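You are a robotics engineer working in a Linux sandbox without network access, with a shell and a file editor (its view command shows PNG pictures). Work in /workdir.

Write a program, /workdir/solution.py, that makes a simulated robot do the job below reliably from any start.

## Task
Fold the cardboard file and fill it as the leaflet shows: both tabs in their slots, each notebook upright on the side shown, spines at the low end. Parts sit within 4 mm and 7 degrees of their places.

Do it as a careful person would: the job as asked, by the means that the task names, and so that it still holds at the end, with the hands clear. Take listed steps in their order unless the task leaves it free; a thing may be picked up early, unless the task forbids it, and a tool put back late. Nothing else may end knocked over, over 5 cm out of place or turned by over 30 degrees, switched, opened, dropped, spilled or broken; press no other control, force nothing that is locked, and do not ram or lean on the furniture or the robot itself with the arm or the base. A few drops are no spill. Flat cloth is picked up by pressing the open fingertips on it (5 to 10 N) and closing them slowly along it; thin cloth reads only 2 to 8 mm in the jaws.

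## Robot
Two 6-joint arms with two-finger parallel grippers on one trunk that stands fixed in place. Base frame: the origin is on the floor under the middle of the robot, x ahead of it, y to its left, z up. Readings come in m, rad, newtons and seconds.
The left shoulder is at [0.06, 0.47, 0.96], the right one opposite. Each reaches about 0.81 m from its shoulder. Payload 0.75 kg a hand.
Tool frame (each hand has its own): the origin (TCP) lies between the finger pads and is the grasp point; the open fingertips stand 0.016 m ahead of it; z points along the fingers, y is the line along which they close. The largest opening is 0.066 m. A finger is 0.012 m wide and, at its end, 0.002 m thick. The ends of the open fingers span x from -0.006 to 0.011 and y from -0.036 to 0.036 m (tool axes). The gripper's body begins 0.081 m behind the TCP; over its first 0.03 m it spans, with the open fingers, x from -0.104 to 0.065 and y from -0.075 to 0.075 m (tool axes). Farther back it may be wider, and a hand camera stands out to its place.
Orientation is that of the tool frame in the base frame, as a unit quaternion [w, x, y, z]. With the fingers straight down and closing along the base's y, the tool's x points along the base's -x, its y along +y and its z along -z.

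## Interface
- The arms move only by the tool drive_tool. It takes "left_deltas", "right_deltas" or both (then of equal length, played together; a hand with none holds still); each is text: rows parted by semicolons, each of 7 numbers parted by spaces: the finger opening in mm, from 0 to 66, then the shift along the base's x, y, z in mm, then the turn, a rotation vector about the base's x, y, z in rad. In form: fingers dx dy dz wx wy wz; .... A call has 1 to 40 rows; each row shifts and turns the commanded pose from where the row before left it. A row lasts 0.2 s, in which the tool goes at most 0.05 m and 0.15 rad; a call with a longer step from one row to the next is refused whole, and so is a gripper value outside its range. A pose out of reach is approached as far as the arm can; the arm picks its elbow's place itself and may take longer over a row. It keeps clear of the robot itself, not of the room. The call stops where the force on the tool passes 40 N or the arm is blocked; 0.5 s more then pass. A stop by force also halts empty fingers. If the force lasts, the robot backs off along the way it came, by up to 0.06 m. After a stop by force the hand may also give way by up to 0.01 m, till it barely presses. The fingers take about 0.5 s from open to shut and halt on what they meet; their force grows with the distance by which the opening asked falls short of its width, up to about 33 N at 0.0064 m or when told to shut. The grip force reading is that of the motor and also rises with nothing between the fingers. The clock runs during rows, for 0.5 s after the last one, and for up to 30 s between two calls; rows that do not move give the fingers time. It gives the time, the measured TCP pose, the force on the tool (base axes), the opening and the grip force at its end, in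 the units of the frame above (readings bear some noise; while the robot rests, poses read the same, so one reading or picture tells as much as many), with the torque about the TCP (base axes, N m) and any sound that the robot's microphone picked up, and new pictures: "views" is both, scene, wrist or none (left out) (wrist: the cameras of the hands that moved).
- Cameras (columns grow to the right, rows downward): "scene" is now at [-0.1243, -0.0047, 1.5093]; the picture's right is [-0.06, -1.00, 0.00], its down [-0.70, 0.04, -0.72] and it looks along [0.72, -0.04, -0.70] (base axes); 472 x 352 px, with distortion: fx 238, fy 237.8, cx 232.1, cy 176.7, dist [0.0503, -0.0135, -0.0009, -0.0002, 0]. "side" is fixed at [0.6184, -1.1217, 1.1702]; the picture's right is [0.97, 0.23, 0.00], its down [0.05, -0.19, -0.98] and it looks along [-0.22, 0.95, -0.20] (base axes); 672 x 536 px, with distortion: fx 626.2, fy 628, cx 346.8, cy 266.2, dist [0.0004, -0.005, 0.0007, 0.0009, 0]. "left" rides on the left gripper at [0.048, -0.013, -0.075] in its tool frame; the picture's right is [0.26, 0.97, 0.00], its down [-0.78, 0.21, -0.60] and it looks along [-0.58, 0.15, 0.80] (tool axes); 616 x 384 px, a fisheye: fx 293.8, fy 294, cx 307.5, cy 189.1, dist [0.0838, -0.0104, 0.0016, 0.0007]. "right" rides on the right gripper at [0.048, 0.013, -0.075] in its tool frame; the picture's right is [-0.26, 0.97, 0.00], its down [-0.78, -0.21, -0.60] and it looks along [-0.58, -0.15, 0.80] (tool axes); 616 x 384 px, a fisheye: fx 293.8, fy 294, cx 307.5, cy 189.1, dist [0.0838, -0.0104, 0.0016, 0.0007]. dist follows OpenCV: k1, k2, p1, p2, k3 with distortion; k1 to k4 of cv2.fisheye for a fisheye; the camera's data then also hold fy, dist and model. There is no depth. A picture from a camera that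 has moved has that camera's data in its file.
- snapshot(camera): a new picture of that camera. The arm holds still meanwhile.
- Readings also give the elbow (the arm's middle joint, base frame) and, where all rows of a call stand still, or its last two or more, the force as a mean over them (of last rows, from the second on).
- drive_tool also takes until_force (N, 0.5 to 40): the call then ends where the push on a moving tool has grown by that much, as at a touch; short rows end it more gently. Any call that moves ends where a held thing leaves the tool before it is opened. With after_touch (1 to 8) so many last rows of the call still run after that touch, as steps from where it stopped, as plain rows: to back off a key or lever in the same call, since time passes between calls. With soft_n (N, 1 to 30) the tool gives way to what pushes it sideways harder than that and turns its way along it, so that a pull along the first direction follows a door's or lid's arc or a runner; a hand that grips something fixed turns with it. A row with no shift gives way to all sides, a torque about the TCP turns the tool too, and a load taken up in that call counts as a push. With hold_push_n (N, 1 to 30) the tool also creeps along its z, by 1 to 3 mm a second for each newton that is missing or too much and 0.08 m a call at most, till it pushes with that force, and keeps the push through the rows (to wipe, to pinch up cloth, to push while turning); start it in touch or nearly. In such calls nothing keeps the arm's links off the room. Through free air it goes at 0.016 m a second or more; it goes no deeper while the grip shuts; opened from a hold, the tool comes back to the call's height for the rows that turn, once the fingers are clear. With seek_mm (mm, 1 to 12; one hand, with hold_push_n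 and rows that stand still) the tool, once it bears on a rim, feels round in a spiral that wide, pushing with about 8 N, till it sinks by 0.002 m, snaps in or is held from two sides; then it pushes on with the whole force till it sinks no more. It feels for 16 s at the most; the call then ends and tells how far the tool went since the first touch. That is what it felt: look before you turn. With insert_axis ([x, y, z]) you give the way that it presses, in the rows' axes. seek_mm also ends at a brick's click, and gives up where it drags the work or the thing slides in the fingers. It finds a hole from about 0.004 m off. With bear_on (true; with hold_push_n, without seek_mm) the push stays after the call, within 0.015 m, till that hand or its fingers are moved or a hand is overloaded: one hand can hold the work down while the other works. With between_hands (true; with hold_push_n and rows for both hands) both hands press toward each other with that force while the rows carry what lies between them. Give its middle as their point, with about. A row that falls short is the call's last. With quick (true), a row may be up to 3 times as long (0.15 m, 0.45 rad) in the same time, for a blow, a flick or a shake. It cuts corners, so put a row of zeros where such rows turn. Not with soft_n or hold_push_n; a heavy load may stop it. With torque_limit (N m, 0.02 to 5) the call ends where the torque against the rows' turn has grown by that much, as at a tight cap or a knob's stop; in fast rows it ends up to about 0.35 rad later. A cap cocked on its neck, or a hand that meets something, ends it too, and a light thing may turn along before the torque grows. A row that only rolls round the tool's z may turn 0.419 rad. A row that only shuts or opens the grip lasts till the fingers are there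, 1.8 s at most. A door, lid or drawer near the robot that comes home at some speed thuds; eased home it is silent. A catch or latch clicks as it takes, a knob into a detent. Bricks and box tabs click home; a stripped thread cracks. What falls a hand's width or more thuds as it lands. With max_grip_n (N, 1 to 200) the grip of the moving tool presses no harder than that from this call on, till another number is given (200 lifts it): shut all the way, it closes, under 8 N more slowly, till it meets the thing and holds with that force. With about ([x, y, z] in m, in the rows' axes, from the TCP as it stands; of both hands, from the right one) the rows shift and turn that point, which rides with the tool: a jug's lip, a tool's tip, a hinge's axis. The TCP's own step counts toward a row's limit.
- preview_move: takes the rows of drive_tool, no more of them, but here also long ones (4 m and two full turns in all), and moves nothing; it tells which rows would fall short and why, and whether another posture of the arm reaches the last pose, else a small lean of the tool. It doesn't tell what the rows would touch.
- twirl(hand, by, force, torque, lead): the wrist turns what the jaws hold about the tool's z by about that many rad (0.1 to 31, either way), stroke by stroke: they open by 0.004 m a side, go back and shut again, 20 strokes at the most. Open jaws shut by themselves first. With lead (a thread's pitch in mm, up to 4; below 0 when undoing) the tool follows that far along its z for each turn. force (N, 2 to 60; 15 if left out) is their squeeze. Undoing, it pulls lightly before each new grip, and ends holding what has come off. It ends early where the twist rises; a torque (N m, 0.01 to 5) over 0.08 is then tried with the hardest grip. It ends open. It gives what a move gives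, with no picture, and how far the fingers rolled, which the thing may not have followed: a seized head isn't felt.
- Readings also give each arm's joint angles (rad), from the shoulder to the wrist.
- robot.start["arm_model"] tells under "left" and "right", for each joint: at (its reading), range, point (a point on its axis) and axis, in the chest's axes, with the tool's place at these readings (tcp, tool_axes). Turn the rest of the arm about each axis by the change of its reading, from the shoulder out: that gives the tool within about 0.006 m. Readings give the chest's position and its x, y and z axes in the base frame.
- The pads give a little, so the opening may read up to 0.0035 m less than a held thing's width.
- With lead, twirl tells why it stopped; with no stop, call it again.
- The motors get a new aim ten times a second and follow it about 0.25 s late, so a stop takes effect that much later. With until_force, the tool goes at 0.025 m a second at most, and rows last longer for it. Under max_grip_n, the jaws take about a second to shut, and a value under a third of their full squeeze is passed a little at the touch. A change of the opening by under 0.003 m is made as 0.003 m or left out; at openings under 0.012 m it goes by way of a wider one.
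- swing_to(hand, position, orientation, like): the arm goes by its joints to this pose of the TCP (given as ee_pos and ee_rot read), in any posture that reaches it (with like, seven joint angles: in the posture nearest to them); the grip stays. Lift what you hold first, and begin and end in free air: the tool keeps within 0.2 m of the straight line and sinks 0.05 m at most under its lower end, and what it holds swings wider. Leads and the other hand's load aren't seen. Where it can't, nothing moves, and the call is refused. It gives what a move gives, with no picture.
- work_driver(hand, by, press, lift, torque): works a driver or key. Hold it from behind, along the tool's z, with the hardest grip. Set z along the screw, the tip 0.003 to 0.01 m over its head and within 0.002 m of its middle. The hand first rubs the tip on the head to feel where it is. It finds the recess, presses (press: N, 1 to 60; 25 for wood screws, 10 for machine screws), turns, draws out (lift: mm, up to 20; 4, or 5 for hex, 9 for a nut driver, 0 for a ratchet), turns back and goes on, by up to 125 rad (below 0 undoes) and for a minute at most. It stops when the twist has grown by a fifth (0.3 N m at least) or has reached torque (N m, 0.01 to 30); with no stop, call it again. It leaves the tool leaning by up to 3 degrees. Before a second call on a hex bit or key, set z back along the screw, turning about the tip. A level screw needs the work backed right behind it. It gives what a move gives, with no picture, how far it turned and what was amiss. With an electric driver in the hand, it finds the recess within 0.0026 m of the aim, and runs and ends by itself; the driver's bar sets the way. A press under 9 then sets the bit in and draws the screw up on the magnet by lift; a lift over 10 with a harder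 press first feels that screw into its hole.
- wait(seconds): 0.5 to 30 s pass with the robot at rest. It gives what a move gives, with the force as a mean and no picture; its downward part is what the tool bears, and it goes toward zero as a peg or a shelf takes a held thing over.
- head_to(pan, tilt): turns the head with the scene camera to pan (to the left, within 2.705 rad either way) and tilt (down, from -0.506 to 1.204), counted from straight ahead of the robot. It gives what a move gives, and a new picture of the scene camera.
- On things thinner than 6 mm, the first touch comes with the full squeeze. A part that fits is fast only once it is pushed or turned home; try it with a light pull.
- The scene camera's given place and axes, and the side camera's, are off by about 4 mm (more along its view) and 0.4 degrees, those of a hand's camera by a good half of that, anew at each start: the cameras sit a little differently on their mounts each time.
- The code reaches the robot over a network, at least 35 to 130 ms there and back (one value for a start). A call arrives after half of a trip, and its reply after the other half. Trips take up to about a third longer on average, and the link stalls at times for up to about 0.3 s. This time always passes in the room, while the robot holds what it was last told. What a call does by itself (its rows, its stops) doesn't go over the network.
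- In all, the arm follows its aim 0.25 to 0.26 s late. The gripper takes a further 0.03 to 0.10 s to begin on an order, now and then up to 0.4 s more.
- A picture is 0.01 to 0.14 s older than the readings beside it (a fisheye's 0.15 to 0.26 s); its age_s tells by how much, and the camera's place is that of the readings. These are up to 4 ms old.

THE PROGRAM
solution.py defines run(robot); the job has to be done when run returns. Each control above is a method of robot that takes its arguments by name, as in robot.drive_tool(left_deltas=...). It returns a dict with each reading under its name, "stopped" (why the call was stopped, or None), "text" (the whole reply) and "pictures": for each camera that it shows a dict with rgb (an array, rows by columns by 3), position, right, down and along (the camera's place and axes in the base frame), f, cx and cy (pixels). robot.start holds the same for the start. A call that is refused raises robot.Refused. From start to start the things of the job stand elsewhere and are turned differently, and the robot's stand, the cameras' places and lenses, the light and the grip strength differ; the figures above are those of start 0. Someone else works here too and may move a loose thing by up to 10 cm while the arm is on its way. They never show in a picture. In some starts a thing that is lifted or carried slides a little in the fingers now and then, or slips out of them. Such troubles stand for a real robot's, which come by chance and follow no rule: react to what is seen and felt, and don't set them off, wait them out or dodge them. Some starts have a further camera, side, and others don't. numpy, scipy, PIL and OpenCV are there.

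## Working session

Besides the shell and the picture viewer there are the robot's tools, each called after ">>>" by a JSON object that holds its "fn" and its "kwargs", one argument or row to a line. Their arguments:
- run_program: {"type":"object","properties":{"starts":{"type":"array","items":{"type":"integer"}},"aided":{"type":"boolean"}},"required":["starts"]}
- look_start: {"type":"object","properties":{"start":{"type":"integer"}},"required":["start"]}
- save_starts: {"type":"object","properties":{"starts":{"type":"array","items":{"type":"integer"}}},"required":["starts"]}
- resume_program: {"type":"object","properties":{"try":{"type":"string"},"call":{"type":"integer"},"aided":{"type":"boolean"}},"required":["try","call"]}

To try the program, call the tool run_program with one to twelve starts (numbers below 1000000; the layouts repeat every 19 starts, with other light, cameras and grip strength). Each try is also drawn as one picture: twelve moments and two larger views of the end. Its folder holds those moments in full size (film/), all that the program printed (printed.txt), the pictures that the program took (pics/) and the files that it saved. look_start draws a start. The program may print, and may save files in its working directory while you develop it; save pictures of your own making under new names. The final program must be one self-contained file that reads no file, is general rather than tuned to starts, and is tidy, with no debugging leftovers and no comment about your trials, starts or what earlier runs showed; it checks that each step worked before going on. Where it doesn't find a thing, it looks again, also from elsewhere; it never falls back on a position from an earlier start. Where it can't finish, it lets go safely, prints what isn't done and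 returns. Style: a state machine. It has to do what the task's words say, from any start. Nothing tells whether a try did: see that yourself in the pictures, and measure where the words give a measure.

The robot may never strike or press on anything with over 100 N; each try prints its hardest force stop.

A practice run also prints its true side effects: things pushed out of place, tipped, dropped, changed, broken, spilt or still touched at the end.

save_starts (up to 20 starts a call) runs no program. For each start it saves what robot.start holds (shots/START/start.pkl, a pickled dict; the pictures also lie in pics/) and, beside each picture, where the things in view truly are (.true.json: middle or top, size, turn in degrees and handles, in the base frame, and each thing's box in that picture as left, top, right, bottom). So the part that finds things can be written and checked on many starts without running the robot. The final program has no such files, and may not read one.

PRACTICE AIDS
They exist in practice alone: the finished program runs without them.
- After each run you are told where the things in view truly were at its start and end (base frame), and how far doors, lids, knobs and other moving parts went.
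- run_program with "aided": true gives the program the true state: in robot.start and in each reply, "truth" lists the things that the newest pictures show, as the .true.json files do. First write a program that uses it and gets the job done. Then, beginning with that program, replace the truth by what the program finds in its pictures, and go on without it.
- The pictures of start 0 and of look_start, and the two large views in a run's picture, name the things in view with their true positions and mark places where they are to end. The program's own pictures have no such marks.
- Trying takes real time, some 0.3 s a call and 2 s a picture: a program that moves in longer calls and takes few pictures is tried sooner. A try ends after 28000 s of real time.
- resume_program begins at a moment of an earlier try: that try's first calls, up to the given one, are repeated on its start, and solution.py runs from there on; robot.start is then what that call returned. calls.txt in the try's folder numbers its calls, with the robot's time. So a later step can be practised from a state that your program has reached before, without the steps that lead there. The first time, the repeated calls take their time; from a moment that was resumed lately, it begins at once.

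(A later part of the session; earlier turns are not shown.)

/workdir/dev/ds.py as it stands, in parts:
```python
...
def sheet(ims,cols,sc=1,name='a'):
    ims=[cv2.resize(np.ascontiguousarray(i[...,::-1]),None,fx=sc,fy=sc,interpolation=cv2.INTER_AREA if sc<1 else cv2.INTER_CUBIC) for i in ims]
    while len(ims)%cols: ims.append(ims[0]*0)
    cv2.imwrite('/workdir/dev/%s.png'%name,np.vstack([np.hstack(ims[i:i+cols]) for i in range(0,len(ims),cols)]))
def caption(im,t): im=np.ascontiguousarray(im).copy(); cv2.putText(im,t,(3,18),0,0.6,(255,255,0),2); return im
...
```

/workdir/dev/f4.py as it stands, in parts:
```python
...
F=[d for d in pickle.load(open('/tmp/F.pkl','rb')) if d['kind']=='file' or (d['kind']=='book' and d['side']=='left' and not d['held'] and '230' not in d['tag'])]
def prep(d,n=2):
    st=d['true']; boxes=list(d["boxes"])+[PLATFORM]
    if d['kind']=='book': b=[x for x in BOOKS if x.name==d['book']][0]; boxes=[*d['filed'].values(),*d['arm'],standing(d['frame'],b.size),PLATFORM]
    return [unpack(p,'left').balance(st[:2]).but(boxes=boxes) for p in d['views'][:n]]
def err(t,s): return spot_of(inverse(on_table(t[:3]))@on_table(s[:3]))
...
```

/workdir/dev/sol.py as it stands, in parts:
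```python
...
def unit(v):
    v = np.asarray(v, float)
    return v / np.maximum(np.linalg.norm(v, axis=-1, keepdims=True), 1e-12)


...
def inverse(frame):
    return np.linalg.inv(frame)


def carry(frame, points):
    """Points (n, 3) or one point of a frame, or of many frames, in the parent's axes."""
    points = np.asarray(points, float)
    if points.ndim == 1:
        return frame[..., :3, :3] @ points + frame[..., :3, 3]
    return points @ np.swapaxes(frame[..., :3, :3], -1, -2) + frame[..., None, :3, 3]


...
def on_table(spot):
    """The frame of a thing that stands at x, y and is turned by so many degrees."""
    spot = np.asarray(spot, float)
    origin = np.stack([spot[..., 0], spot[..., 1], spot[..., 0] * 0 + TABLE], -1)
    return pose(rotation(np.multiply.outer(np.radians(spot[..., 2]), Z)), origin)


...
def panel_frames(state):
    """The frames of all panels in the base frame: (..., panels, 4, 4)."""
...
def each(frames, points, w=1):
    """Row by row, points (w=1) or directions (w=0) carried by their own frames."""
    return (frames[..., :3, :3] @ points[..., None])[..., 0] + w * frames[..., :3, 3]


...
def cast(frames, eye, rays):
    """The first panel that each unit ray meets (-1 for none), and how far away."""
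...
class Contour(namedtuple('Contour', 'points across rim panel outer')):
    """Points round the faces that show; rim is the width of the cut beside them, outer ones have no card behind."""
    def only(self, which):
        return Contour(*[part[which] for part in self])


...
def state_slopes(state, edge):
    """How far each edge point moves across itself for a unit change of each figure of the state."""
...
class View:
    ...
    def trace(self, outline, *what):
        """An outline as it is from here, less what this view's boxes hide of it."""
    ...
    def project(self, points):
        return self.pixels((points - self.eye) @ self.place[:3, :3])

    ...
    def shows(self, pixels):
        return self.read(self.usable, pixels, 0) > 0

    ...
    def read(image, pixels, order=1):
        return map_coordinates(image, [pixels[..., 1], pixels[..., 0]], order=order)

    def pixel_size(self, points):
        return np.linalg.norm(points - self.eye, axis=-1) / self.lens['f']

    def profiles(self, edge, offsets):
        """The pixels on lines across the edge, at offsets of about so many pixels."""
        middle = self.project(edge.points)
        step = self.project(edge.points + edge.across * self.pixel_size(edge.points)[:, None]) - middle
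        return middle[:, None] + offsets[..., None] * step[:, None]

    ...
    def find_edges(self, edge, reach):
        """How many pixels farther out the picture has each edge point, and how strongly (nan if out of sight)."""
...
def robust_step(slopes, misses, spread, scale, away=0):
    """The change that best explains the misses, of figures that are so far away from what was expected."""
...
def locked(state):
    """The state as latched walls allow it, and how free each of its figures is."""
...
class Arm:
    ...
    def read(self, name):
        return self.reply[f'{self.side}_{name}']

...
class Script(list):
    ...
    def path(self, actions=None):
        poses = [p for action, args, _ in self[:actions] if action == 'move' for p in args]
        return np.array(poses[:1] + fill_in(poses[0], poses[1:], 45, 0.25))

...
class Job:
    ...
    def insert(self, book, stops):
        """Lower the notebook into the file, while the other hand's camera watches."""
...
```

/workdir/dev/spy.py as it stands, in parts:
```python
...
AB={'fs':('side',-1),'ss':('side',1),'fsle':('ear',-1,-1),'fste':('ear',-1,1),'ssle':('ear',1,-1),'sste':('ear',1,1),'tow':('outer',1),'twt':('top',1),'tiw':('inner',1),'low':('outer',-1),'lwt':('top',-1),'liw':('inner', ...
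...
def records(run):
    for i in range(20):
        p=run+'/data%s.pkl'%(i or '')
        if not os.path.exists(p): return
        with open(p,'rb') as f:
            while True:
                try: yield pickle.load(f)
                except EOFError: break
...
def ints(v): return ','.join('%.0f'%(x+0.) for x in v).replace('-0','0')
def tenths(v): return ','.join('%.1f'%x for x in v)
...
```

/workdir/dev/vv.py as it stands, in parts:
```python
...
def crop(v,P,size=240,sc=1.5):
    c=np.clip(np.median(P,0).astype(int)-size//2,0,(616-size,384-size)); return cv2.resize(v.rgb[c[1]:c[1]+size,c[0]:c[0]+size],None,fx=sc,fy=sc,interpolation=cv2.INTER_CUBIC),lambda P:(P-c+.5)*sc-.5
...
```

```bash
cd /workdir; cat src/40_view.py; cat dev/vv.py; cat dev/ff.py; cat dev/f7.py
```

```text
# ---------------------------------------------------------------- pictures

OPEN_FINGERS = [np.array([(0, 108), (224, 88), (230, 130), (128, 384), (0, 384)]),
                np.array([(376, 165), (396, 136), (505, 208), (616, 242), (616, 384), (406, 384)])]


def camera_place(picture):
    axes = np.array([picture['right'], picture['down'], picture['along']]).T
    return pose(axes, 1000 * np.array(picture['position']))


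def free_of_fingers(side):
    mask = np.ones((384, 616), np.uint8)
    cv2.fillPoly(mask, OPEN_FINGERS, 0)
    return mask if side == 'left' else mask[:, ::-1]


class View:
    """A picture as maps of brightness and colour, with the place of its camera."""

    def __init__(self, picture, place, usable=None):
        self.lens, self.place, self.rgb = picture, place, picture['rgb']
        red, green, blue = np.moveaxis(np.log(self.rgb.astype(np.float32) + 10), 2, 0)
        self.light, self.blue = gaussian_filter((red + green + blue) / 3, 0.6), gaussian_filter(blue, 0.6)
        self.redness, self.yellowness = gaussian_filter(red - green, 0.8), gaussian_filter(green - blue, 0.8)
        self.warmth = 0.7 * self.redness + self.yellowness
        self.usable = np.ones(self.light.shape, np.uint8) if usable is None else usable
        self.card, self.boxes = np.ones_like(self.light), []

    def balance(self, middle):
        """Take the table round some point for grey. What is a little warmer, or too bright to tell, may be card."""
        pixels = self.project(np.insert(middle + grid(*[np.arange(-300, 301, 10)] * 2), 2, TABLE, 1))
        pixels = pixels[self.shows(pixels) & (abs(self.read(self.redness, pixels)) < 0.25)]
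        if len(pixels) > 20:
            grey = pixels[np.argsort(self.read(self.warmth, pixels))[len(pixels) // 4:len(pixels) * 9 // 20]]
            for image in (self.redness, self.yellowness, self.warmth):
                image -= np.median(self.read(image, grey))
            self.card = np.clip((self.warmth - 0.02) / 0.05, self.rgb.max(2) > 247, 1) * (self.redness < 0.33)
            self.warmth = np.minimum(self.warmth, 0.33)
        return self

    def but(self, **changes):
        other = copy(self)
        vars(other).update(changes)
        return other

    def seeing(self, image):
        """The same view for an outline inside which some map is higher than outside."""
        return self.but(light=np.zeros_like(image), warmth=image / 1.5, card=np.ones_like(image))

    def trace(self, outline, *what):
        """An outline as it is from here, less what this view's boxes hide of it."""
        edge = outline(*what, self.eye)
        for frame, half in self.boxes:
            start, end = carry(inverse(frame), edge.points), carry(inverse(frame), self.eye)
            t = (np.array([3 - half, half - 3])[:, None] - start) / (end - start + 1e-9)
            edge = edge.only(np.maximum(t.min(0).max(1), 0) > np.minimum(t.max(0).min(1), 1))
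        return edge

    @property
    def eye(self):
        return self.place[:3, 3]

    def project(self, points):
        return self.pixels((points - self.eye) @ self.place[:3, :3])

    def pixels(self, q):
        k, ahead = self.lens['dist'], np.maximum(q[..., 2], 1e-3)
        if self.lens['model'] == 'fisheye':
            r = np.maximum(np.hypot(q[..., 0], q[..., 1]), 1e-9)
            t = np.minimum(np.arctan2(r, q[..., 2]), 1.5)
            scale = t * np.polyval([k[3], k[2], k[1], k[0], 1], t * t) / r
            x, y = q[..., 0] * scale, q[..., 1] * scale
        else:
            a, b = np.clip(q[..., 0] / ahead, -2, 2), np.clip(q[..., 1] / ahead, -2, 2)
            r2 = a * a + b * b
            scale = np.polyval([k[4], k[1], k[0], 1], np.minimum(r2, 3))
            x = a * scale + 2 * k[2] * a * b + k[3] * (r2 + 2 * a * a)
            y = b * scale + k[2] * (r2 + 2 * b * b) + 2 * k[3] * a * b
        return np.stack([self.lens['f'] * x + self.lens['cx'], self.lens['fy'] * y + self.lens['cy']], -1)

    def shows(self, pixels):
        return self.read(self.usable, pixels, 0) > 0

    @staticmethod
    def read(image, pixels, order=1):
        return map_coordinates(image, [pixels[..., 1], pixels[..., 0]], order=order)

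    def pixel_size(self, points):
        return np.linalg.norm(points - self.eye, axis=-1) / self.lens['f']

    def profiles(self, edge, offsets):
        """The pixels on lines across the edge, at offsets of about so many pixels."""
        middle = self.project(edge.points)
        step = self.project(edge.points + edge.across * self.pixel_size(edge.points)[:, None]) - middle
        return middle[:, None] + offsets[..., None] * step[:, None]

    @staticmethod
    def strength(light, warmth, outer):
        """How much drops in light and warmth look like an edge of the card, from 0 to 1."""
        drop = np.where(outer, np.maximum(light + 1.5 * warmth, 0.5 * abs(light) + np.minimum(warmth, 0)), abs(light))
        return np.tanh(np.maximum(drop, 0) / 0.25)

    def evidence(self, edge, frames, width):
        """For each frame that may carry an outline, what speaks for each of its points within a width."""
        inside, outside = (self.project(carry(frames, edge.points + k * width * edge.across)) for k in (-1, 1))
        light, warmth = (self.read(image, inside) - self.read(image, outside) for image in (self.light, self.warmth))
        merit = (self.strength(light, warmth, edge.outer) + 0.2) * self.read(self.card, inside, 0) - 0.6
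        return merit * np.where(edge.outer, 1, 0.5) * self.shows(inside) * self.shows(outside)

    def find_edges(self, edge, reach):
        """How many pixels farther out the picture has each edge point, and how strongly (nan if out of sight)."""
        offsets = np.arange(-reach - 1.25, reach + 1.26, 0.25)
        pixels = self.profiles(edge, offsets)
        rims = self.profiles(edge, offsets + (edge.rim / self.pixel_size(edge.points))[:, None])
        lines = self.read(self.light, pixels), self.read(self.warmth, rims)
        strength = self.strength(*[line[:, :-10] - line[:, 10:] for line in lines], edge.outer[:, None])
        strength *= 0.2 + 0.8 * self.read(self.card, self.profiles(edge, offsets[5:-5] - 2.5), 0)
        best = (strength * (1 - 0.15 * (offsets[5:-5] / reach) ** 2)).argmax(1)
        peak = strength[np.arange(len(best)), best] * (best > 0) * (best < strength.shape[1] - 1)
        return offsets[5:-5][best], np.where(self.shows(pixels).all(1), peak, np.nan)

    def slopes(self, edge, frame):
        """How many pixels each edge point moves for a twist about a frame."""
        axes = frame[:3, :3]
        return np.hstack([edge.across @ axes, turning(edge, axes.T, frame[:3, 3])]) / self.pixel_size(edge.points)[:, None]


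def straight_edges(lines, frame, eye, spacing):
    """The contour of some lines in a frame; each is given by its ends and a direction that leads out."""
    points, across = [], []
    for a, b, out in lines:
        a, b = carry(frame, [a, b])
        normal = np.cross(b - a, unit((a + b) / 2 - eye))
        n, normal = max(3, int(np.linalg.norm(normal) / spacing)), unit(normal)
        points.extend(a + (np.arange(n)[:, None] + 1) / (n + 1) * (b - a))
        across.extend([normal * np.sign(normal @ frame[:3, :3] @ out)] * n)
    none = np.zeros(len(points), int)
    return Contour(np.array(points), np.array(across), none, none, none == 0)


def search_spots(merit, middle, reach, turn):
    """Spots round a middle one, the best first; their merit is asked for in ever finer steps."""
    steps = (16, 8, 4, 2) if reach > 50 else (8, 4, 2)
    offsets, turns = np.arange(-reach, reach + 1, steps[0]), np.arange(-turn, turn + 1, steps[0] * 3 / 8)
    spots = middle + grid(offsets, offsets, turns)
    for step in steps:
        if step < steps[0]:
            spots = (spots[:200, None] + step / 2 * grid((-1, 1), (-1, 1), (-3 / 8, 3 / 8))).reshape(-1, 3)
        merits = [merit(some, step) for some in np.array_split(spots, 1 + len(spots) // 3000)]
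        spots = spots[np.argsort(-np.concatenate(merits))]
    return spots


def match_outline(views, outline, spot, reach, turn):
    """Where an outline fits, the best first; it is given for its thing at one spot, as a function of the eye."""
    def merit(spots, step):
        frames = on_table(spots) @ inverse(on_table(spot))
        return sum(view.evidence(edge.only(np.flatnonzero(edge.outer)[::sparse * step // 8 + 1]), frames,
                                 0.75 * step + 1.5).sum(1) for view, edge in zip(views, edges))

    edges = [view.trace(outline) for view in views]
    sparse = max(len(edge.points) for edge in edges) // 120
    return search_spots(merit, spot, reach, turn)


def robust_step(slopes, misses, spread, scale, away=0):
    """The change that best explains the misses, of figures that are so far away from what was expected."""
    step = np.zeros(len(spread))
    for _ in range(6):
        weighted = slopes.T / (1 + ((misses - slopes @ step) / scale) ** 2)
        step = np.linalg.solve(weighted @ slopes + np.diag(spread ** -2.0), weighted @ misses - away / spread ** 2)
    return step


def snap(views, outline, frame, spread, reaches=(8, 6, 4, 3, 3)):
    """Draw a rigid outline onto the edges in the pictures, by a twist about a frame.

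    Gives where that takes the frame, the slopes of the points that then fit, and their share of those in sight.
    """
    change = np.zeros(6)
    for reach in reaches:
        found = []
        for view in views:
            view = view.but(place=frame @ inverse(frame @ twist(change)) @ view.place)
            edge = view.trace(outline)
            found.append((view.slopes(edge, frame), *view.find_edges(edge, reach)))
        slopes, misses, peaks = map(np.concatenate, zip(*found))
        change += robust_step(slopes[peaks > 0.25], misses[peaks > 0.25], spread, max(0.5, reach / 6), change)
    good = (peaks > 0.25) & (abs(misses) < 1.3)
    return frame @ twist(change), slopes[good], good.sum() / max(np.isfinite(peaks).sum(), 30)


def freedom(mm, degrees):
    return np.r_[np.broadcast_to(mm, 3), np.radians(np.broadcast_to(degrees, 3))]

"""python3 dev/vv.py tag[/view]...: crops with the true (file) or expected (book) outline"""
from ds import *
import spy
def crop(v,P,size=240,sc=1.5):
    c=np.clip(np.median(P,0).astype(int)-size//2,0,(616-size,384-size)); return cv2.resize(v.rgb[c[1]:c[1]+size,c[0]:c[0]+size],None,fx=sc,fy=sc,interpolation=cv2.INTER_CUBIC),lambda P:(P-c+.5)*sc-.5
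def overlay(v,w,e,t,P=None):
    m,pk=w.find_edges(e,3); Q=v.project(e.points); im,f=crop(v,Q if P is None else P)
    for (x,y),g,n in zip(f(Q),(pk>.25)&(abs(m)<1.6),np.isnan(pk)):
        if not n: cv2.circle(im,(int(round(x)),int(round(y))),1,(0,0,255) if g else (255,0,255),-1)
    return caption(im,t)
def load(tag):
    R=list(records('/workdir/runs/'+tag.split(':')[0].replace('_','_start')))
    for k,d in R:
        if k=='W': spy.W[:]=d['W']
    return R[int(tag.split(':')[1])]
if __name__=='__main__':
    ims=[]
    for a in sys.argv[1:]:
        tag,*which=a.rstrip('f').split('/'); k,d=load(tag)
        for i,p in enumerate(d['views'] if 'views' in d else [d['view']]):
            if which and str(i) not in which[0]: continue
            v=unpack(p,d['side'])
            if k=='book' and not a.endswith('f'):
                b=[x for x in BOOKS if x.name==d['book']][0]; T=d['found'] if d['found'] is not None else true_book(d['truth'],b)[0]; w=book_view(v,b,d['boxes']); e=w.trace(book_outline,b,T); P=v.project(carry(T,outline_of(b.size)))
            else:
                st=d['true'] if 'true' in d else true_file(d['truth'],d['state'])[0]; boxes=d['boxes']
                if k=='book': b=[x for x in BOOKS if x.name==d['book']][0]; boxes=[*d['filed'].values(),*d['arm'],standing(d['frame'],b.size)]
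                w=v.balance(st[:2]).but(boxes=boxes); e=w.trace(contour,st); P=None
            ims.append(overlay(v,w,e,a[4:],P))
    sheet(ims,4)
"""finished-file data: all records with a finished file"""
from ds import *
import spy
def finished(globs=('08[2-9]_*','09*_*','1*_*')):
    out=[]
    for g in globs:
        for run in sorted(glob.glob('/workdir/runs/'+g)):
            if not os.path.exists(run+'/data.pkl'): continue
            st=None; spy.W[:]=HERE
            for i,(k,d) in enumerate(records(run)):
                tag=os.path.basename(run).replace('start','')+':%d'%i
                if k=='W': spy.W[:]=d['W']
                if k in('file','hover'): st=d['true']
                if k=='book':
                    if st is None: st=d['state']
                    st=true_file(d['truth'],st)[0]
                    b=[x for x in BOOKS if x.name==d['book']][0]
                    d['tb']={x.name:true_book(d['truth'],x)[0] for x in BOOKS if x.name+' notebook' in d['truth']}
                if k in('file','book','hover') and st is not None and min(st[SLOT['side',s]] for s in(-1,1))>80 and latched(st,1) and latched(st,-1):
                    d['true']=st; d['kind']=k; d['tag']=tag; out.append(d)
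    return out
if __name__=='__main__':
    F=finished(); pickle.dump(F,open('/tmp/F.pkl','wb'))
    print(Counter((d['tag'].split(':')[0],d['kind'],d['side']) for d in F))
    print(np.round([d['true'][3:] for d in F if d['kind']=='file'][::4],1))
from vv import *
import f4
ims=[]
d=[d for d in f4.F if d['tag'].endswith(sys.argv[1])][0]; V=f4.prep(d); t=d['true']; g=locked(t)[0]
s,doubt,q=fit_file(V,[g],24,9); print(q,s-t,borne_out(V,t),borne_out(V,refine(V,g,LOOSE)[0]),refine(V,g,LOOSE)[0]-t)
for st in (t,s):
    for v in V: ims.append(overlay(v,v,v.trace(contour,st),''))
sheet(ims,4)
```

```bash
cd /workdir; cat dev/f4.py dev/ds.py; python3 dev/ff.py; cat src/68_survey.py | sed -n 1,200p | grep -n "def " ; python3 - <<'EOF'
import sys; sys.path.insert(0,'/workdir/dev')
from spy import *
for i,(k,d) in enumerate(records('/workdir/runs/092_start250')):
    if i>58: print(i,k,d.get('doing',d.get('book')),len(d.get('views',[])))
EOF
```

```text
from ds import *
from multiprocessing import Pool
F=[d for d in pickle.load(open('/tmp/F.pkl','rb')) if d['kind']=='file' or (d['kind']=='book' and d['side']=='left' and not d['held'] and '230' not in d['tag'])]
def prep(d,n=2):
    st=d['true']; boxes=list(d["boxes"])+[PLATFORM]
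    if d['kind']=='book': b=[x for x in BOOKS if x.name==d['book']][0]; boxes=[*d['filed'].values(),*d['arm'],standing(d['frame'],b.size),PLATFORM]
    return [unpack(p,'left').balance(st[:2]).but(boxes=boxes) for p in d['views'][:n]]
def err(t,s): return spot_of(inverse(on_table(t[:3]))@on_table(s[:3]))
def one(i):
    d=F[i]; rng=np.random.default_rng(i); V=prep(d); t=d['true']; g=locked(t)[0]; g[SLOT['side',-1]]=g[SLOT['side',1]]=90
    near=g.copy(); near[:3]+=rng.normal(0,2,3); far=g.copy(); a=rng.uniform(0,7); far[:3]+=(*(rng.uniform(40,100)*np.array([np.cos(a),np.sin(a)])),rng.uniform(-40,40))
    s,doubt,q=fit_file(V,[near],24,9); out=[err(t,s),q,doubt[:2].max(),support(V,t).sum(1)]
    if WIDE:
        s2,_,q2=fit_file(V,[far],24,9); s3,_,q3=fit_file(V,[far],160,60); out+=[q2,np.hypot(*err(t,s2)[:2]),q3,np.hypot(*err(t,s3)[:2])]
    return out
WIDE=len(sys.argv)>1
if __name__=='__main__':
    R=Pool(2).map(one,range(len(F)),1)
    for d,r in zip(F,R): print(d['tag'][4:],d['kind'][0],tenths(r[0]),'q%.2f d%.1f n%d'%(r[1],r[2],r[3][0]),*(['| %.2f(%.0f) wide %.2f(%.0f)'%tuple(r[4:])] if WIDE else []))
    for k in 'fb':
        E=np.array([r[0] for d,r in zip(F,R) if d['kind'][0]==k and r[1]>0.5 and r[3][0]>60]); print(k,len(E),'med',tenths(np.median(E,0)),'p90',tenths(np.percentile(abs(E),90,axis=0)))
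import sys; sys.path.insert(0,'/workdir/dev')
from spy import *
def dataset(kind,runs='0[6-9][0-9]_*'):
    for run in sorted(glob.glob('/workdir/runs/'+runs)):
        if os.path.exists(run+'/data.pkl'):
            for i,(k,d) in enumerate(records(run)):
                if k==kind: yield os.path.basename(run).replace('start','')+':%d'%i,d
def item(tag):
    r,i=tag.split(':'); return list(records('/workdir/runs/'+r.replace('_','_start')))[int(i)][1]
def sheet(ims,cols,sc=1,name='a'):
    ims=[cv2.resize(np.ascontiguousarray(i[...,::-1]),None,fx=sc,fy=sc,interpolation=cv2.INTER_AREA if sc<1 else cv2.INTER_CUBIC) for i in ims]
    while len(ims)%cols: ims.append(ims[0]*0)
    cv2.imwrite('/workdir/dev/%s.png'%name,np.vstack([np.hstack(ims[i:i+cols]) for i in range(0,len(ims),cols)]))
def caption(im,t): im=np.ascontiguousarray(im).copy(); cv2.putText(im,t,(3,18),0,0.6,(255,255,0),2); return im
def dots(im,q,c):
    for x,y in np.round(q).astype(int):
        if 0<=x<im.shape[1] and 0<=y<im.shape[0]: im[y,x]=c
    return im
def grey(a,lo,hi): return np.repeat((np.clip((a-lo)/(hi-lo),0,1)*255).astype(np.uint8)[...,None],3,2)
if __name__=='__main__':
    for kind in ('scene','file','hover','books'):
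        c=Counter(t.split(':')[0].split('_')[1] for t,d in dataset(kind)); print(kind,sum(c.values()),dict(c))
    F=list(dataset('file')); rng=np.random.default_rng(1); ims=[]; seen=set()
    for i in rng.permutation(len(F)):
        t,d=F[i]; s=t.split(':')[0].split('_')[1]
        if s not in seen and d['true'][3]>40: seen.add(s); ims.append(caption(unpack(d['views'][0],d['side']).rgb,t+' '+d['doing']))
    sheet(ims[:12],3,0.75)
Counter({('092_213', 'file', 'left'): 12, ('092_250', 'file', 'left'): 12, ('092_213', 'book', 'left'): 11, ('092_250', 'book', 'left'): 11, ('091_213', 'file', 'left'): 10, ('083_217', 'hover', 'right'): 7, ('092_247', 'file', 'left'): 7, ('091_213', 'book', 'right'): 6, ('092_247', 'book', 'right'): 6, ('083_213', 'hover', 'right'): 5, ('083_224', 'hover', 'right'): 5, ('083_214', 'hover', 'right'): 4, ('091_213', 'book', 'left'): 2, ('092_213', 'book', 'right'): 2, ('092_213', 'hover', 'right'): 2, ('092_250', 'book', 'right'): 2, ('092_250', 'hover', 'right'): 2, ('091_213', 'hover', 'left'): 1, ('091_213', 'hover', 'right'): 1, ('092_213', 'hover', 'left'): 1, ('092_250', 'hover', 'left'): 1})
[[90.6 89.  89.  90.6 89.  89.  89.8 94.9 84.7 89.5 86.5 92.8]
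 [90.6 89.  89.  90.6 89.  89.  89.8 94.9 84.7 89.5 86.5 92.8]
 [90.6 89.  89.  90.6 89.  89.  89.8 94.9 84.7 89.5 86.5 92.8]
 [90.6 89.  89.  90.6 89.  89.  89.8 94.9 84.8 89.5 85.5 93.8]
 [90.6 89.  89.  90.6 89.  89.  89.8 94.7 85.  89.5 85.5 93.7]
 [90.6 89.  89.  90.6 89.  89.  89.8 94.4 85.2 89.5 85.5 93.7]
 [90.6 89.  89.  90.6 89.  89.  89.8 94.9 84.8 89.5 81.2 98. ]
 [90.6 89.  89.  90.6 89.  89.  89.8 94.9 84.8 89.5 81.2 98. ]
 [90.6 89.  89.  90.6 89.  89.  89.8 91.8 87.9 89.5 84.1 95.2]
 [90.6 89.  89.  90.6 89.  89.  89.8 91.8 87.9 89.5 84.1 95.2]
 [90.6 89.  89.  90.5 89.  89.  89.8 91.8 87.9 89.5 84.1 95.2]]
5:def colour_of(book, view):
9:def book_patches(book):
18:def book_outline(book, frame, eye):
40:def book_view(view, book, boxes):
47:def sight_rack(books, view, spot, reach, turn):
49:    def merit(spots, _=None):
58:    def outline(eye):
68:def fit_book(views, book, frame):
77:def fit_held_book(views, book, frame):
87:def book_shown(views, book, frame):
93:def find_blank(views):
103:def sight_leaflet(views, spot, reach, turn):
105:    def outline(spot, eye):
116:def map_table(room, views, state):
59 hover latch tall wall:0(0.24) 0
60 file latch tall wall:0(0.24) 2
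61 hover slide l 420,180,150 0
62 file slide l 420,180,150 2
63 hover stand first side:0(0.56) 0
64 file stand first side:0(0.56) 2
65 hover stand second side:0(0.45) 0
66 file stand second side:0(0.45) 2
67 hover slide l 280,20,110 0
68 file slide l 280,20,110 2
69 book orange 2
70 hover orange:(15, 3),(0, 160),0(0.40) 0
71 book orange 2
72 file orange:(15, 3),(0, 160),0(0.40) 2
73 book orange 2
74 file orange:(15, 3),(0, 160),0(0.40) 2
75 book orange 2
76 file orange:(15, 3),(0, 160),0(0.40) 2
77 book orange 2
78 file orange:(15, 3),(0, 160),0(0.40) 2
79 book orange 2
80 file orange:(15, 3),(0, 160),0(0.40) 2
81 file orange:(15, 3),(0, 160),0(0.40) 4
82 book orange 2
83 book green 4
84 hover green:(15, 3),(185, 156),0(0.45) 0
85 book green 2
86 file green:(15, 3),(185, 156),0(0.45) 2
87 book green 2
88 file green:(15, 3),(185, 156),0(0.45) 2
89 book green 2
90 file green:(15, 3),(185, 156),0(0.45) 2
91 file green:(15, 3),(185, 156),0(0.45) 2
92 book orange 2
93 book green 2
```

```bash
cd /workdir; python3 dev/vv.py 092_250:68 092_250:74 092_250:78 092_250:80 092_250:88 092_250:91; sed -n 1,92p src/68_survey.py
```

```text
# ---------------------------------------- finding notebooks and surroundings

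def colour_of(book, view):
    return np.clip(4 * np.minimum(view.redness / book.tint[0], view.yellowness / book.tint[1]) - 3.5, 0, 1)


def book_patches(book):
    """Coloured patches of a notebook in the rack: their middles, and normals as long as their areas."""
    x, y, z = book.size * (0.5, 0.5, 1)
    faces = [(grid([-x], (-y / 2, y / 2), np.arange(8, 100, 17)), -17 * y * X)]
    faces += [(grid(np.linspace(-x, x, 13)[1::2], [s * y], np.linspace(64, z, 9)[1::2]), s * x * (z - 64) / 12 * Y) for s in (-1, 1)]
    middles = np.vstack([points for points, _ in faces])
    return carry(book.slot, middles), np.vstack([np.broadcast_to(normal, points.shape) for points, normal in faces])


def book_outline(book, frame, eye):
    """The edges of the cover against the pages, the elastic and what lies behind, and of the elastic on the pages."""
    x, y, z = book.size * (0.5, 0.5, 1)
    seen_from = carry(inverse(frame), eye)
    s, pages, elastic = np.sign(seen_from[1]), y - 2, ((x - 27.3, X), (x - 20.1, -X))
    sight = unit((seen_from[0] + x, seen_from[1], 0))
    round_spine = s * np.array([-sight[1], sight[0], 0])
    spine = np.array([4 - x, np.copysign(y - 4, round_spine[1]), 0]) + 4 * round_spine
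    borders = ((7 - x, x - 27), (x - 20, x - 1))
    lines = [(spine, spine + z * Z, round_spine), *[((a, s * pages, z), (b, s * pages, z), Z - s * Y) for a, b in borders]]
    if seen_from[2] > z + 40:
        lines += [((a, -s * pages, z - 2), (b, -s * pages, z - 2), s * Y) for a, b in borders]
        lines += [((at, -pages, z - 0.5), (at, pages, z - 0.5), -out) for at, out in (*elastic, (7 - x, -X))]
    aslant = (abs(seen_from[1]) - y) / np.linalg.norm(seen_from - z / 2 * Z)
    if aslant > 0.12:
        fore = np.array([x - 1, s * (pages if seen_from[0] > x else y), 0])
        lines += [(fore, fore + z * Z, X - s * Y), ((-x, s * y, 0), (x, s * y, 0), -Z)]
    if aslant > 0.25:
        lines += [((at, s * y, 0), (at, s * y, z), out) for at, out in elastic]
    return straight_edges(lines, frame, eye, 3.5)


def book_view(view, book, boxes):
    """A view in which the notebook's cover stands out, also where the sun bleaches it."""
    cover = view.rgb @ np.float32(book.mix) / 255
    cover += np.maximum(view.rgb.max(2) / 255 - 0.7, 0) * np.clip(6 * cover + 0.3, 0, 1)
    return view.seeing(gaussian_filter(cover, 0.6)).but(boxes=boxes)


def sight_rack(books, view, spot, reach, turn):
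    """Where the rack stands, by the notebooks in it; and how much of their colour bears out that spot and the one given."""
    def merit(spots, _=None):
        frames, total = on_table(spots), 0
        for (middles, normals), own in zip(map(book_patches, books), colours):
            points = carry(frames, middles)
            areas = np.maximum((carry(pose(frames[:, :3, :3]), normals) * unit(view.eye - points)).sum(-1), 0)
            own, any_colour = (view.read(image, view.project(points)) for image in (own, sum(colours)))
            total += (areas * (own - 0.3 * (1 - any_colour))).sum(1)
        return total / 1000

    def outline(eye):
        return Contour(*map(np.concatenate, zip(*[book_outline(book, rough @ book.slot, eye) for book in books])))

    colours = [colour_of(book, view) for book in books]
    rough = on_table(search_spots(merit, spot, reach, turn)[0])
    boxes = [standing(rough, RACK), *[standing(rough @ book.slot, book.size) for book in books]]
    best = match_outline([view.seeing(-0.4 * view.blue).but(boxes=boxes)], outline, spot_of(rough), 24, 12)[0]
    return best, *merit(np.array([best, spot]))


def fit_book(views, book, frame):
    """The frame of a notebook that stands near the one given."""
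    spot, lift, middle = spot_of(frame), shift(z=frame[2, 3] - TABLE), shift(z=book.size[2] / 2)
    matched = match_outline(views, partial(book_outline, book, on_table(spot) @ lift), spot, 32, 12)[0]
    fits = [snap(views, partial(book_outline, book, start), start @ middle, freedom((6, 6, 0.3), (0.1, 0.1, 4)))
            for start in on_table(np.array([spot, matched])) @ lift]
    return max(fits, key=lambda fit: len(fit[1]))[0] @ inverse(middle)


def fit_held_book(views, book, frame):
    """The same for a notebook that may have sunk in the fingers, or turned in them."""
    grip = shift(z=book.size[2] - book.depth)
    slips = pose(origin=grid(np.arange(-20, 21, 4), np.arange(-4, 5, 4), np.arange(-20, 9, 4)))
    slips = (frame @ grip @ slips[:, None] @ hinge((0, 0, 0), Y, np.arange(-20, 21, 2))).reshape(-1, 4, 4) @ inverse(frame @ grip)
    merit = sum(view.evidence(view.trace(book_outline, book, frame).only(slice(None, None, 2)), slips, 3.5).sum(1) for view in views)
    frame = slips[merit.argmax()] @ frame
    return snap(views, partial(book_outline, book, frame), frame @ grip, freedom((6, 3, 4), (0.5, 4, 0.7)))[0] @ inverse(grip)


def book_shown(views, book, frame):
    """The share of a notebook's outline that is there, and how firmly that places it along and across."""
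    _, slopes, share = snap(views, partial(book_outline, book, frame), frame, freedom(0.01, 0.01), (3,))
    return share, (slopes[:, :2] ** 2).sum(0).min()
```

View /workdir/dev/a.png

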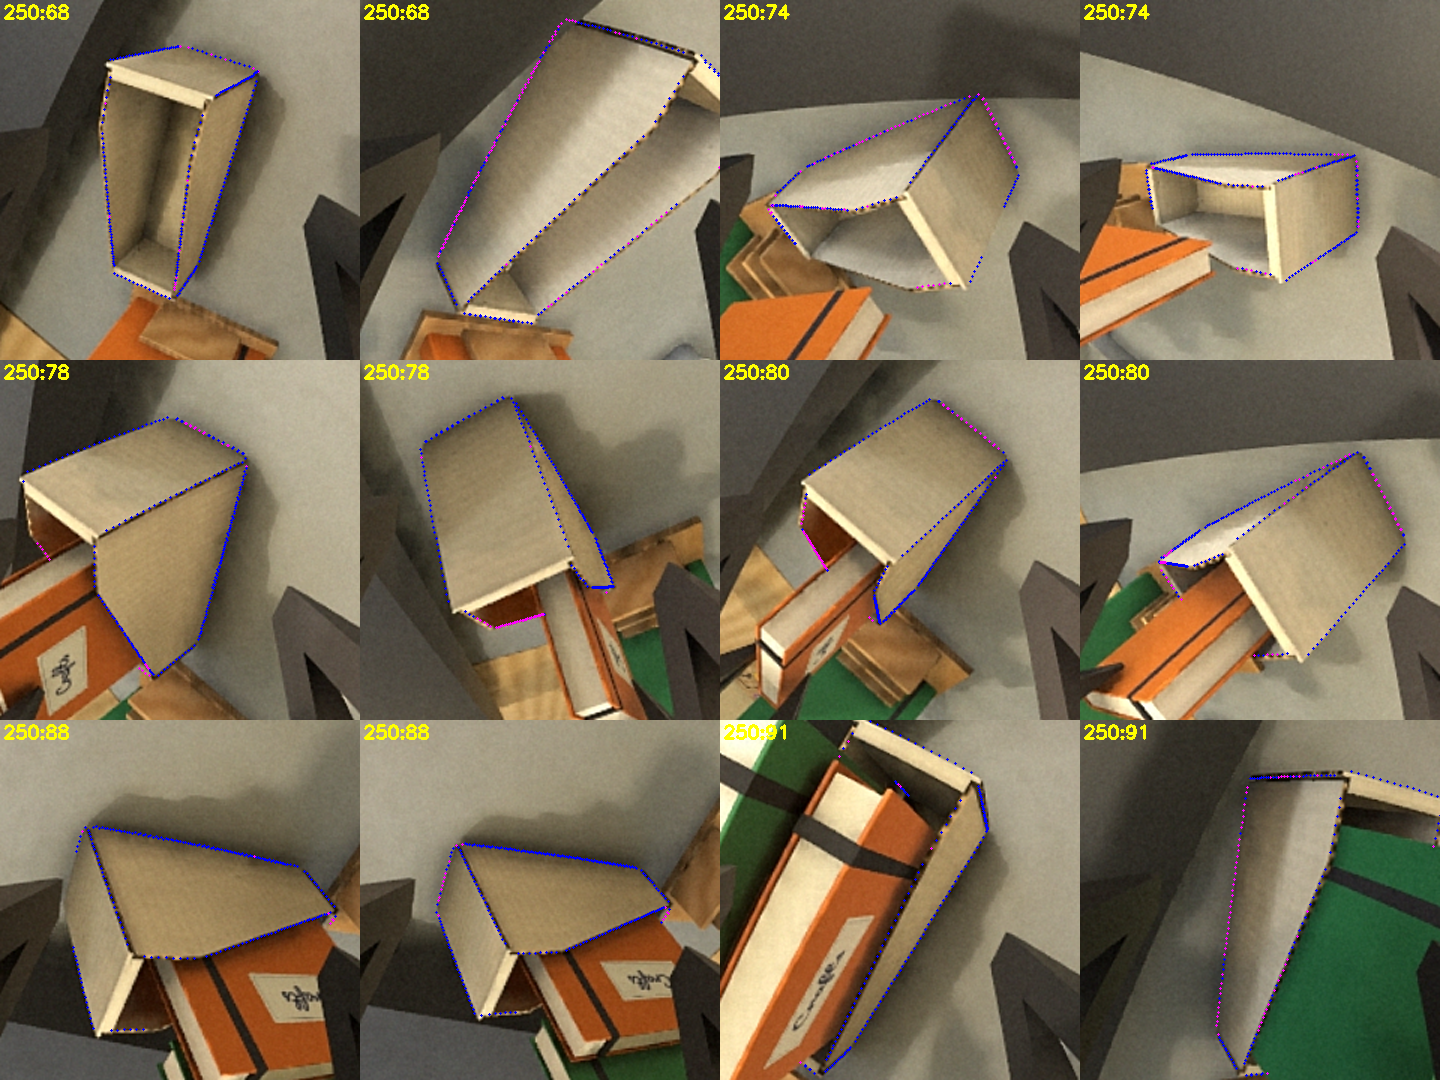

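```bash
cd /workdir; cat > dev/g1.py <<'EOF'
from vv import *
import f4
INV={v:k for k,v in AB.items()}; NAMES=['floor']+[INV[n] for n in list(PANELS)[1:]]
for d in f4.F:
    if d['kind']!='file' or not any(a in d['tag'] for a in sys.argv[1:]): continue
    t=d['true']; F=on_table(t[:3])
    for v in f4.prep(d,4):
        e=v.trace(contour,t); m,p=v.find_edges(e,3); mm=m*v.pixel_size(e.points); P=carry(inverse(F),e.points); A=e.across@F[:3,:3]; out=[]
        key=[(NAMES[a],*np.round(b*1.4).astype(int)) for a,b in zip(e.panel,A)]
        for k in sorted(set(key)):
            i=np.array([x==k for x in key])&(p>.25)
            if i.sum()>7 and abs(A[i,0].mean())>0.55: out.append('%s@%s%s n%d ax%.1f %+.1f'%(k[0],ints(P[i].mean(0)),'' if e.outer[i].mean()>.5 else 'i',i.sum(),A[i,0].mean(),np.median(mm[i])))
        print(d['tag'][4:],'eye',ints(carry(inverse(F),v.eye)),' | '.join(out))
EOF
python3 dev/g1.py 092_250 | cut -c1-250
```

```text
250:66 eye 124,94,340 low@-98,0,61 n15 ax-0.8 +0.0 | lwt@-98,0,61 n13 ax-0.8 +0.0 | tow@98,34,64i n28 ax-0.9 -0.2 | tow@99,-22,41 n44 ax1.0 -0.3
250:66 eye 55,122,311 low@-98,0,61 n15 ax-0.9 -0.5 | lwt@-98,0,61 n13 ax-0.9 -0.3 | tow@99,0,123 n15 ax1.0 -0.2 | tow@96,33,64 n28 ax0.9 -0.2
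250:68 eye 158,-91,350 low@-98,0,61 n15 ax-0.7 +0.7 | lwt@-98,0,61 n13 ax-0.7 +0.7 | tow@98,-34,64i n28 ax-0.7 -0.2 | tow@99,0,1 n15 ax1.0 -1.6 | tow@99,33,62 n29 ax0.9 -0.3
250:68 eye 50,172,270 low@-98,0,61 n15 ax-0.8 +0.5 | low@-96,33,31 n13 ax-0.7 -0.3 | lwt@-98,0,61 n13 ax-0.8 +0.5 | tow@97,21,88 n40 ax0.9 -0.4 | twt@98,0,124 n13 ax1.0 +0.4
250:72 eye 213,58,289 floor@98,0,3 n15 ax0.9 -1.9 | low@-97,0,61 n15 ax-0.6 +1.0 | lwt@-98,0,61 n13 ax-0.6 +0.3 | tow@99,-33,62 n29 ax0.6 -0.2 | tow@99,0,1 n15 ax0.9 -2.7
250:72 eye 212,-127,242 floor@98,0,2 n15 ax0.9 -1.7 | tow@98,-34,62i n29 ax-0.6 -0.2 | tow@99,0,1 n15 ax0.9 -2.3 | tow@99,33,62 n29 ax0.8 +0.0
250:74 eye 228,102,279 floor@98,0,2 n15 ax0.9 -2.2 | low@-97,8,61 n11 ax-0.6 +1.0 | lwt@-98,4,61 n9 ax-0.6 +0.7 | tow@99,-33,55 n17 ax0.7 -0.2 | tow@99,0,1 n15 ax0.9 -2.7
250:74 eye 252,82,340 floor@98,0,2 n15 ax0.9 -1.3 | low@-97,8,61 n11 ax-0.6 +0.4 | lwt@-98,6,61 n10 ax-0.6 +0.0 | tow@99,-33,61 n27 ax0.6 +0.0 | tow@99,0,1 n15 ax0.9 -1.9
250:76 eye 211,-84,302 tow@99,0,1 n15 ax0.9 -2.3 | tow@99,33,62 n29 ax0.7 +0.0
250:76 eye 216,-138,242 floor@98,0,2 n15 ax0.9 -2.0 | tow@98,-34,62i n29 ax-0.7 +0.0 | tow@99,1,1 n14 ax0.9 -2.6 | tow@99,33,62 n29 ax0.8 +0.0
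250:78 eye 232,-155,226 floor@99,0,2 n15 ax0.9 -2.3 | tow@98,-34,62i n29 ax-0.7 +0.0 | tow@99,-1,1 n12 ax0.9 -0.5 | tow@99,33,62 n29 ax0.8 +0.0
250:78 eye 274,-58,223 floor@99,0,2 n15 ax0.8 -0.2 | tow@99,0,1 n15 ax0.8 -0.5
250:80 eye 280,-65,243 floor@99,0,2 n15 ax0.8 -2.1 | tow@99,0,1 n15 ax0.8 -2.4
250:80 eye 259,56,237 floor@99,0,2 n15 ax0.8 -1.7 | tow@99,0,1 n15 ax0.8 -2.2
250:81 eye 131,-38,338 tow@99,0,1 n15 ax1.0 -1.5 | tow@99,33,62 n29 ax0.9 -0.2
250:81 eye 62,50,323 low@-98,10,61 n10 ax-0.9 +0.3 | lwt@-98,8,61 n9 ax-0.9 +0.3 | tiw@88,-26,29i n11 ax-0.9 +0.5 | tow@99,0,123 n15 ax1.0 -0.6
250:81 eye 233,-21,315 floor@98,0,3 n15 ax0.9 -1.7 | tow@99,0,1 n15 ax0.9 -2.3
250:81 eye 193,-73,288 tow@99,0,1 n15 ax0.9 -2.4 | tow@99,33,62 n29 ax0.7 -0.2
250:86 eye 235,-71,317 floor@98,-2,3 n14 ax0.9 -2.1 | tow@99,-1,1 n12 ax0.9 -1.8 | tow@99,33,74 n23 ax0.6 -0.3
250:86 eye 266,-74,314 floor@98,0,2 n15 ax0.9 -2.1 | tow@99,0,1 n15 ax0.9 -2.5
250:88 eye 178,-165,264 tow@98,-34,62i n29 ax-0.9 -0.4 | tow@99,33,84 n18 ax0.9 +0.0
250:88 eye 220,-195,293 tow@98,-34,62i n29 ax-0.8 -0.5 | tow@99,0,1 n14 ax0.9 -1.9 | tow@99,33,62 n29 ax0.9 +0.0
250:90 eye 192,-201,340 tow@98,-34,62i n29 ax-0.9 -0.6 | tow@99,2,1 n14 ax1.0 -2.2 | tow@99,33,62 n29 ax0.9 +0.0
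250:90 eye 204,-131,254 tow@98,-34,62i n29 ax-0.7 -0.2 | tow@99,0,1 n15 ax0.9 -2.3 | tow@99,33,62 n29 ax0.8 +0.0
250:91 eye 58,-69,314 tiw@88,26,27i n10 ax-0.9 +0.3 | tow@96,-33,62 n29 ax0.7 -0.9 | tow@99,0,123 n15 ax1.0 -0.2
250:91 eye 74,132,298 tow@97,22,83 n44 ax1.0 -0.7
```

```bash
cd /workdir; cat > dev/g2.py <<'EOF'
from vv import *
import f4
ims=[]
for a in sys.argv[1:]:
    tag,i,*c=a.split('/'); d=[d for d in f4.F if d['tag'].endswith(tag)][0]; v=f4.prep(d,4)[int(i)]; t=d['true']; F=on_table(t[:3])
    e=v.trace(contour,t); c=v.project(carry(F,np.array([float(x) for x in c[0].split(',')]))); im,f=crop(v,c[None],60,6)
    for x,y in f(v.project(e.points)): cv2.circle(im,(int(round(x)),int(round(y))),1,(255,0,255),-1)
    ims.append(caption(im,a[:9]))
sheet(ims,4)
EOF
python3 dev/g2.py 250:78/0/98,10,0 250:80/0/98,0,0 250:74/0/98,0,0 250:88/1/90,-30,0 250:78/0/95,0,122 250:68/0/95,0,122 250:68/0/-95,0,60 250:66/0/0,30,30
```

```text
(no output)
```

View /workdir/dev/a.png

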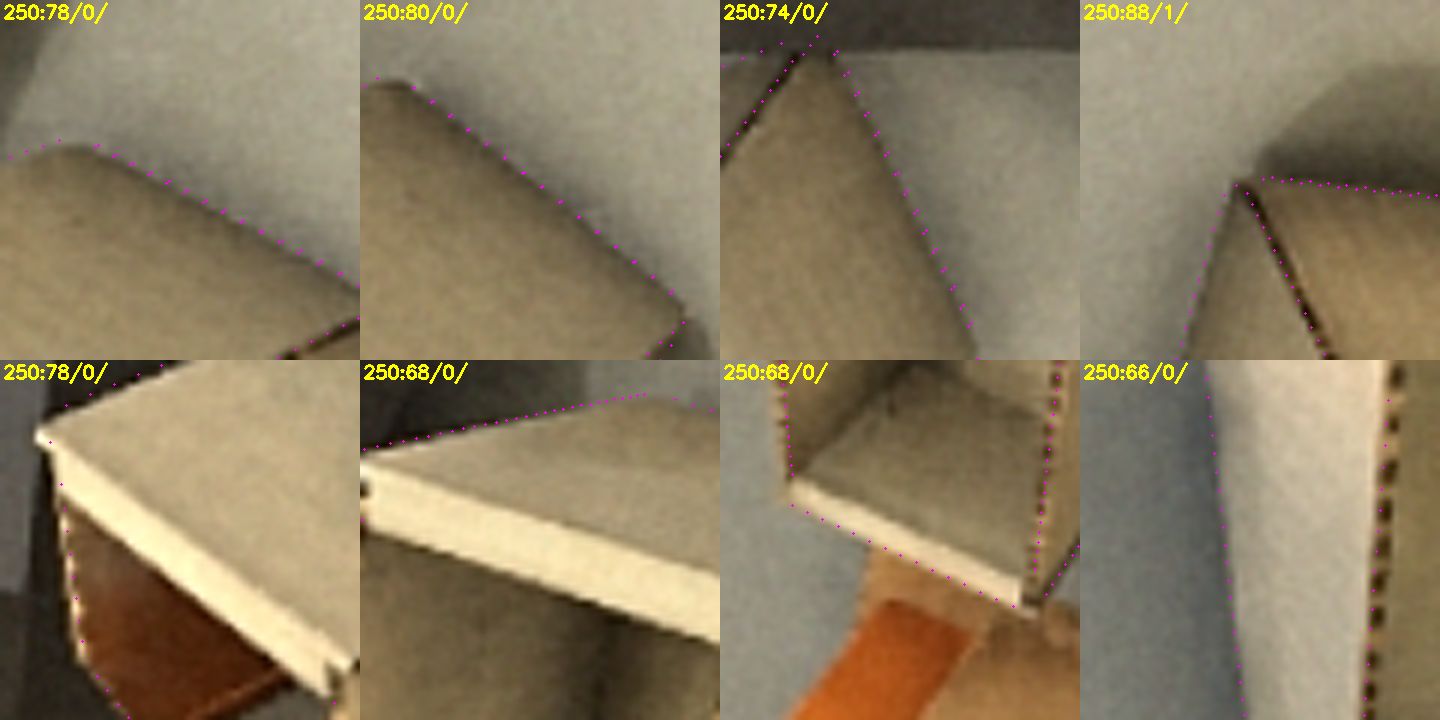

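```bash
cd /workdir; cat > dev/g3.py <<'EOF'
from vv import *
import f4, sol
from multiprocessing import Pool
def make_contour(creases):
    def contour(state, eye):
        frames = panel_frames(state)
        own = frames[EDGE_PANEL]
        points, out, face = each(own, EDGE_POINTS), each(own, EDGE_NORMALS, 0), own[:, :3, 2]
        face = face * np.sign((face * (eye - points)).sum(1))[:, None]
        across = unit(np.cross(np.cross(face, out), points - eye))
        across *= np.sign((across * out).sum(1))[:, None]
        points, rim = points + CARD / 2 * face, CARD * np.maximum(-(across * face).sum(1), 0)
        far = np.linalg.norm(points - eye, axis=1)
        _, depth = cast(frames, eye, unit(points - 0.3 * across - eye))
        behind, depth_behind = cast(frames, eye, unit(points + (rim + np.where(FREE_EDGE, 3, 1))[:, None] * across - eye))
        inner = (FREE_EDGE | creases & (depth_behind > far + 20)) & (behind != EDGE_PANEL) & (depth_behind > far + 6)
        beyond = rim * np.where(FREE_EDGE, 0.5 * (behind >= 0), 1)
        edge = Contour(points + beyond[:, None] * across, across, rim - beyond, EDGE_PANEL, behind < 0)
        return edge.only((depth > far - 5) & (edge.outer | inner))
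    return contour
def find(view,edge,reach,foot):
    self=view
    offsets = np.arange(-reach - 1.25, reach + 1.26, 0.25)
    pixels = self.profiles(edge, offsets)
    rims = self.profiles(edge, offsets + (edge.rim / self.pixel_size(edge.points))[:, None])
    lines = self.read(self.light, pixels)*(~foot[:,None]), self.read(self.warmth, rims)
    strength = self.strength(*[line[:, :-10] - line[:, 10:] for line in lines], edge.outer[:, None])
    strength *= 0.2 + 0.8 * self.read(self.card, self.profiles(edge, offsets[5:-5] - 2.5), 0)
    best = (strength * (1 - 0.15 * (offsets[5:-5] / reach) ** 2)).argmax(1)
    peak = strength[np.arange(len(best)), best] * (best > 0) * (best < strength.shape[1] - 1)
    return offsets[5:-5][best], np.where(self.shows(pixels).all(1), peak, np.nan)
def ref(views,state,spread,mode,creases,reaches=(4,3,2)):
    start = state; C=make_contour(creases)
    for reach in reaches:
        slopes, misses = [], []
        for view in views:
            edge = view.trace(C, state); foot=edge.points[:,2]<TABLE+5
            miss, peaks = find(view,edge,reach,foot&(mode in 'cd'))
            weights = np.where(peaks > 0.25, np.where(edge.outer, 1, 0.6), 0)*np.where(foot,dict(a=1,b=0.1,c=1,d=0.5)[mode],1)
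            slopes.append(state_slopes(state, edge) * (weights / view.pixel_size(edge.points))[:, None])
            misses.append(miss * weights)
        slopes = np.vstack(slopes) / 2
        state = state + robust_step(slopes, np.concatenate(misses) / 2, spread, max(0.5, reach / 6), state - start)
    return state
VAR=[(m,c) for c in (False,True) for m in 'abcd']
def one(i):
    d=f4.F[i]; V=f4.prep(d); t=d['true']; g,sp=locked(t); rng=np.random.default_rng(i); g[:3]+=rng.normal(0,1,3)*(1,1,.5)
    return [f4.err(t,ref(V,g,sp,*v)) for v in VAR]
if __name__=='__main__':
    R=np.array(Pool(2).map(one,range(len(f4.F)),1)); run=np.array([d['tag'].split(':')[0]+d['kind'][0] for d in f4.F])
    for j,v in enumerate(VAR):
        print(v,' '.join('%s %s~%s'%(r[1:],tenths(np.median(R[run==r,j,:2],0)),tenths(R[run==r,j,:2].std(0))) for r in sorted(set(run)) if (run==r).sum()>2))
EOF
python3 dev/g3.py
```

```text
multiprocessing.pool.RemoteTraceback: 
"""
Traceback (most recent call last):
  File "/workdir/dev/g3.py", line 48, in one
    return [f4.err(t,ref(V,g,sp,*v)) for v in VAR]
                     ~~~^^^^^^^^^^^
  File "/workdir/dev/g3.py", line 42, in ref
    slopes = np.vstack(slopes) / 2
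             ~~~~~~~~~^^^^^^^^
ValueError: need at least one array to concatenate
"""

The above exception was the direct cause of the following exception:

Traceback (most recent call last):
  File "/workdir/dev/g3.py", line 50, in <module>
    R=np.array(Pool(2).map(one,range(len(f4.F)),1)); run=np.array([d['tag'].split(':')[0]+d['kind'][0] for d in f4.F])
               ~~~~~~~~~~~^^^^^^^^^^^^^^^^^^^^^^^^
ValueError: need at least one array to concatenate
```

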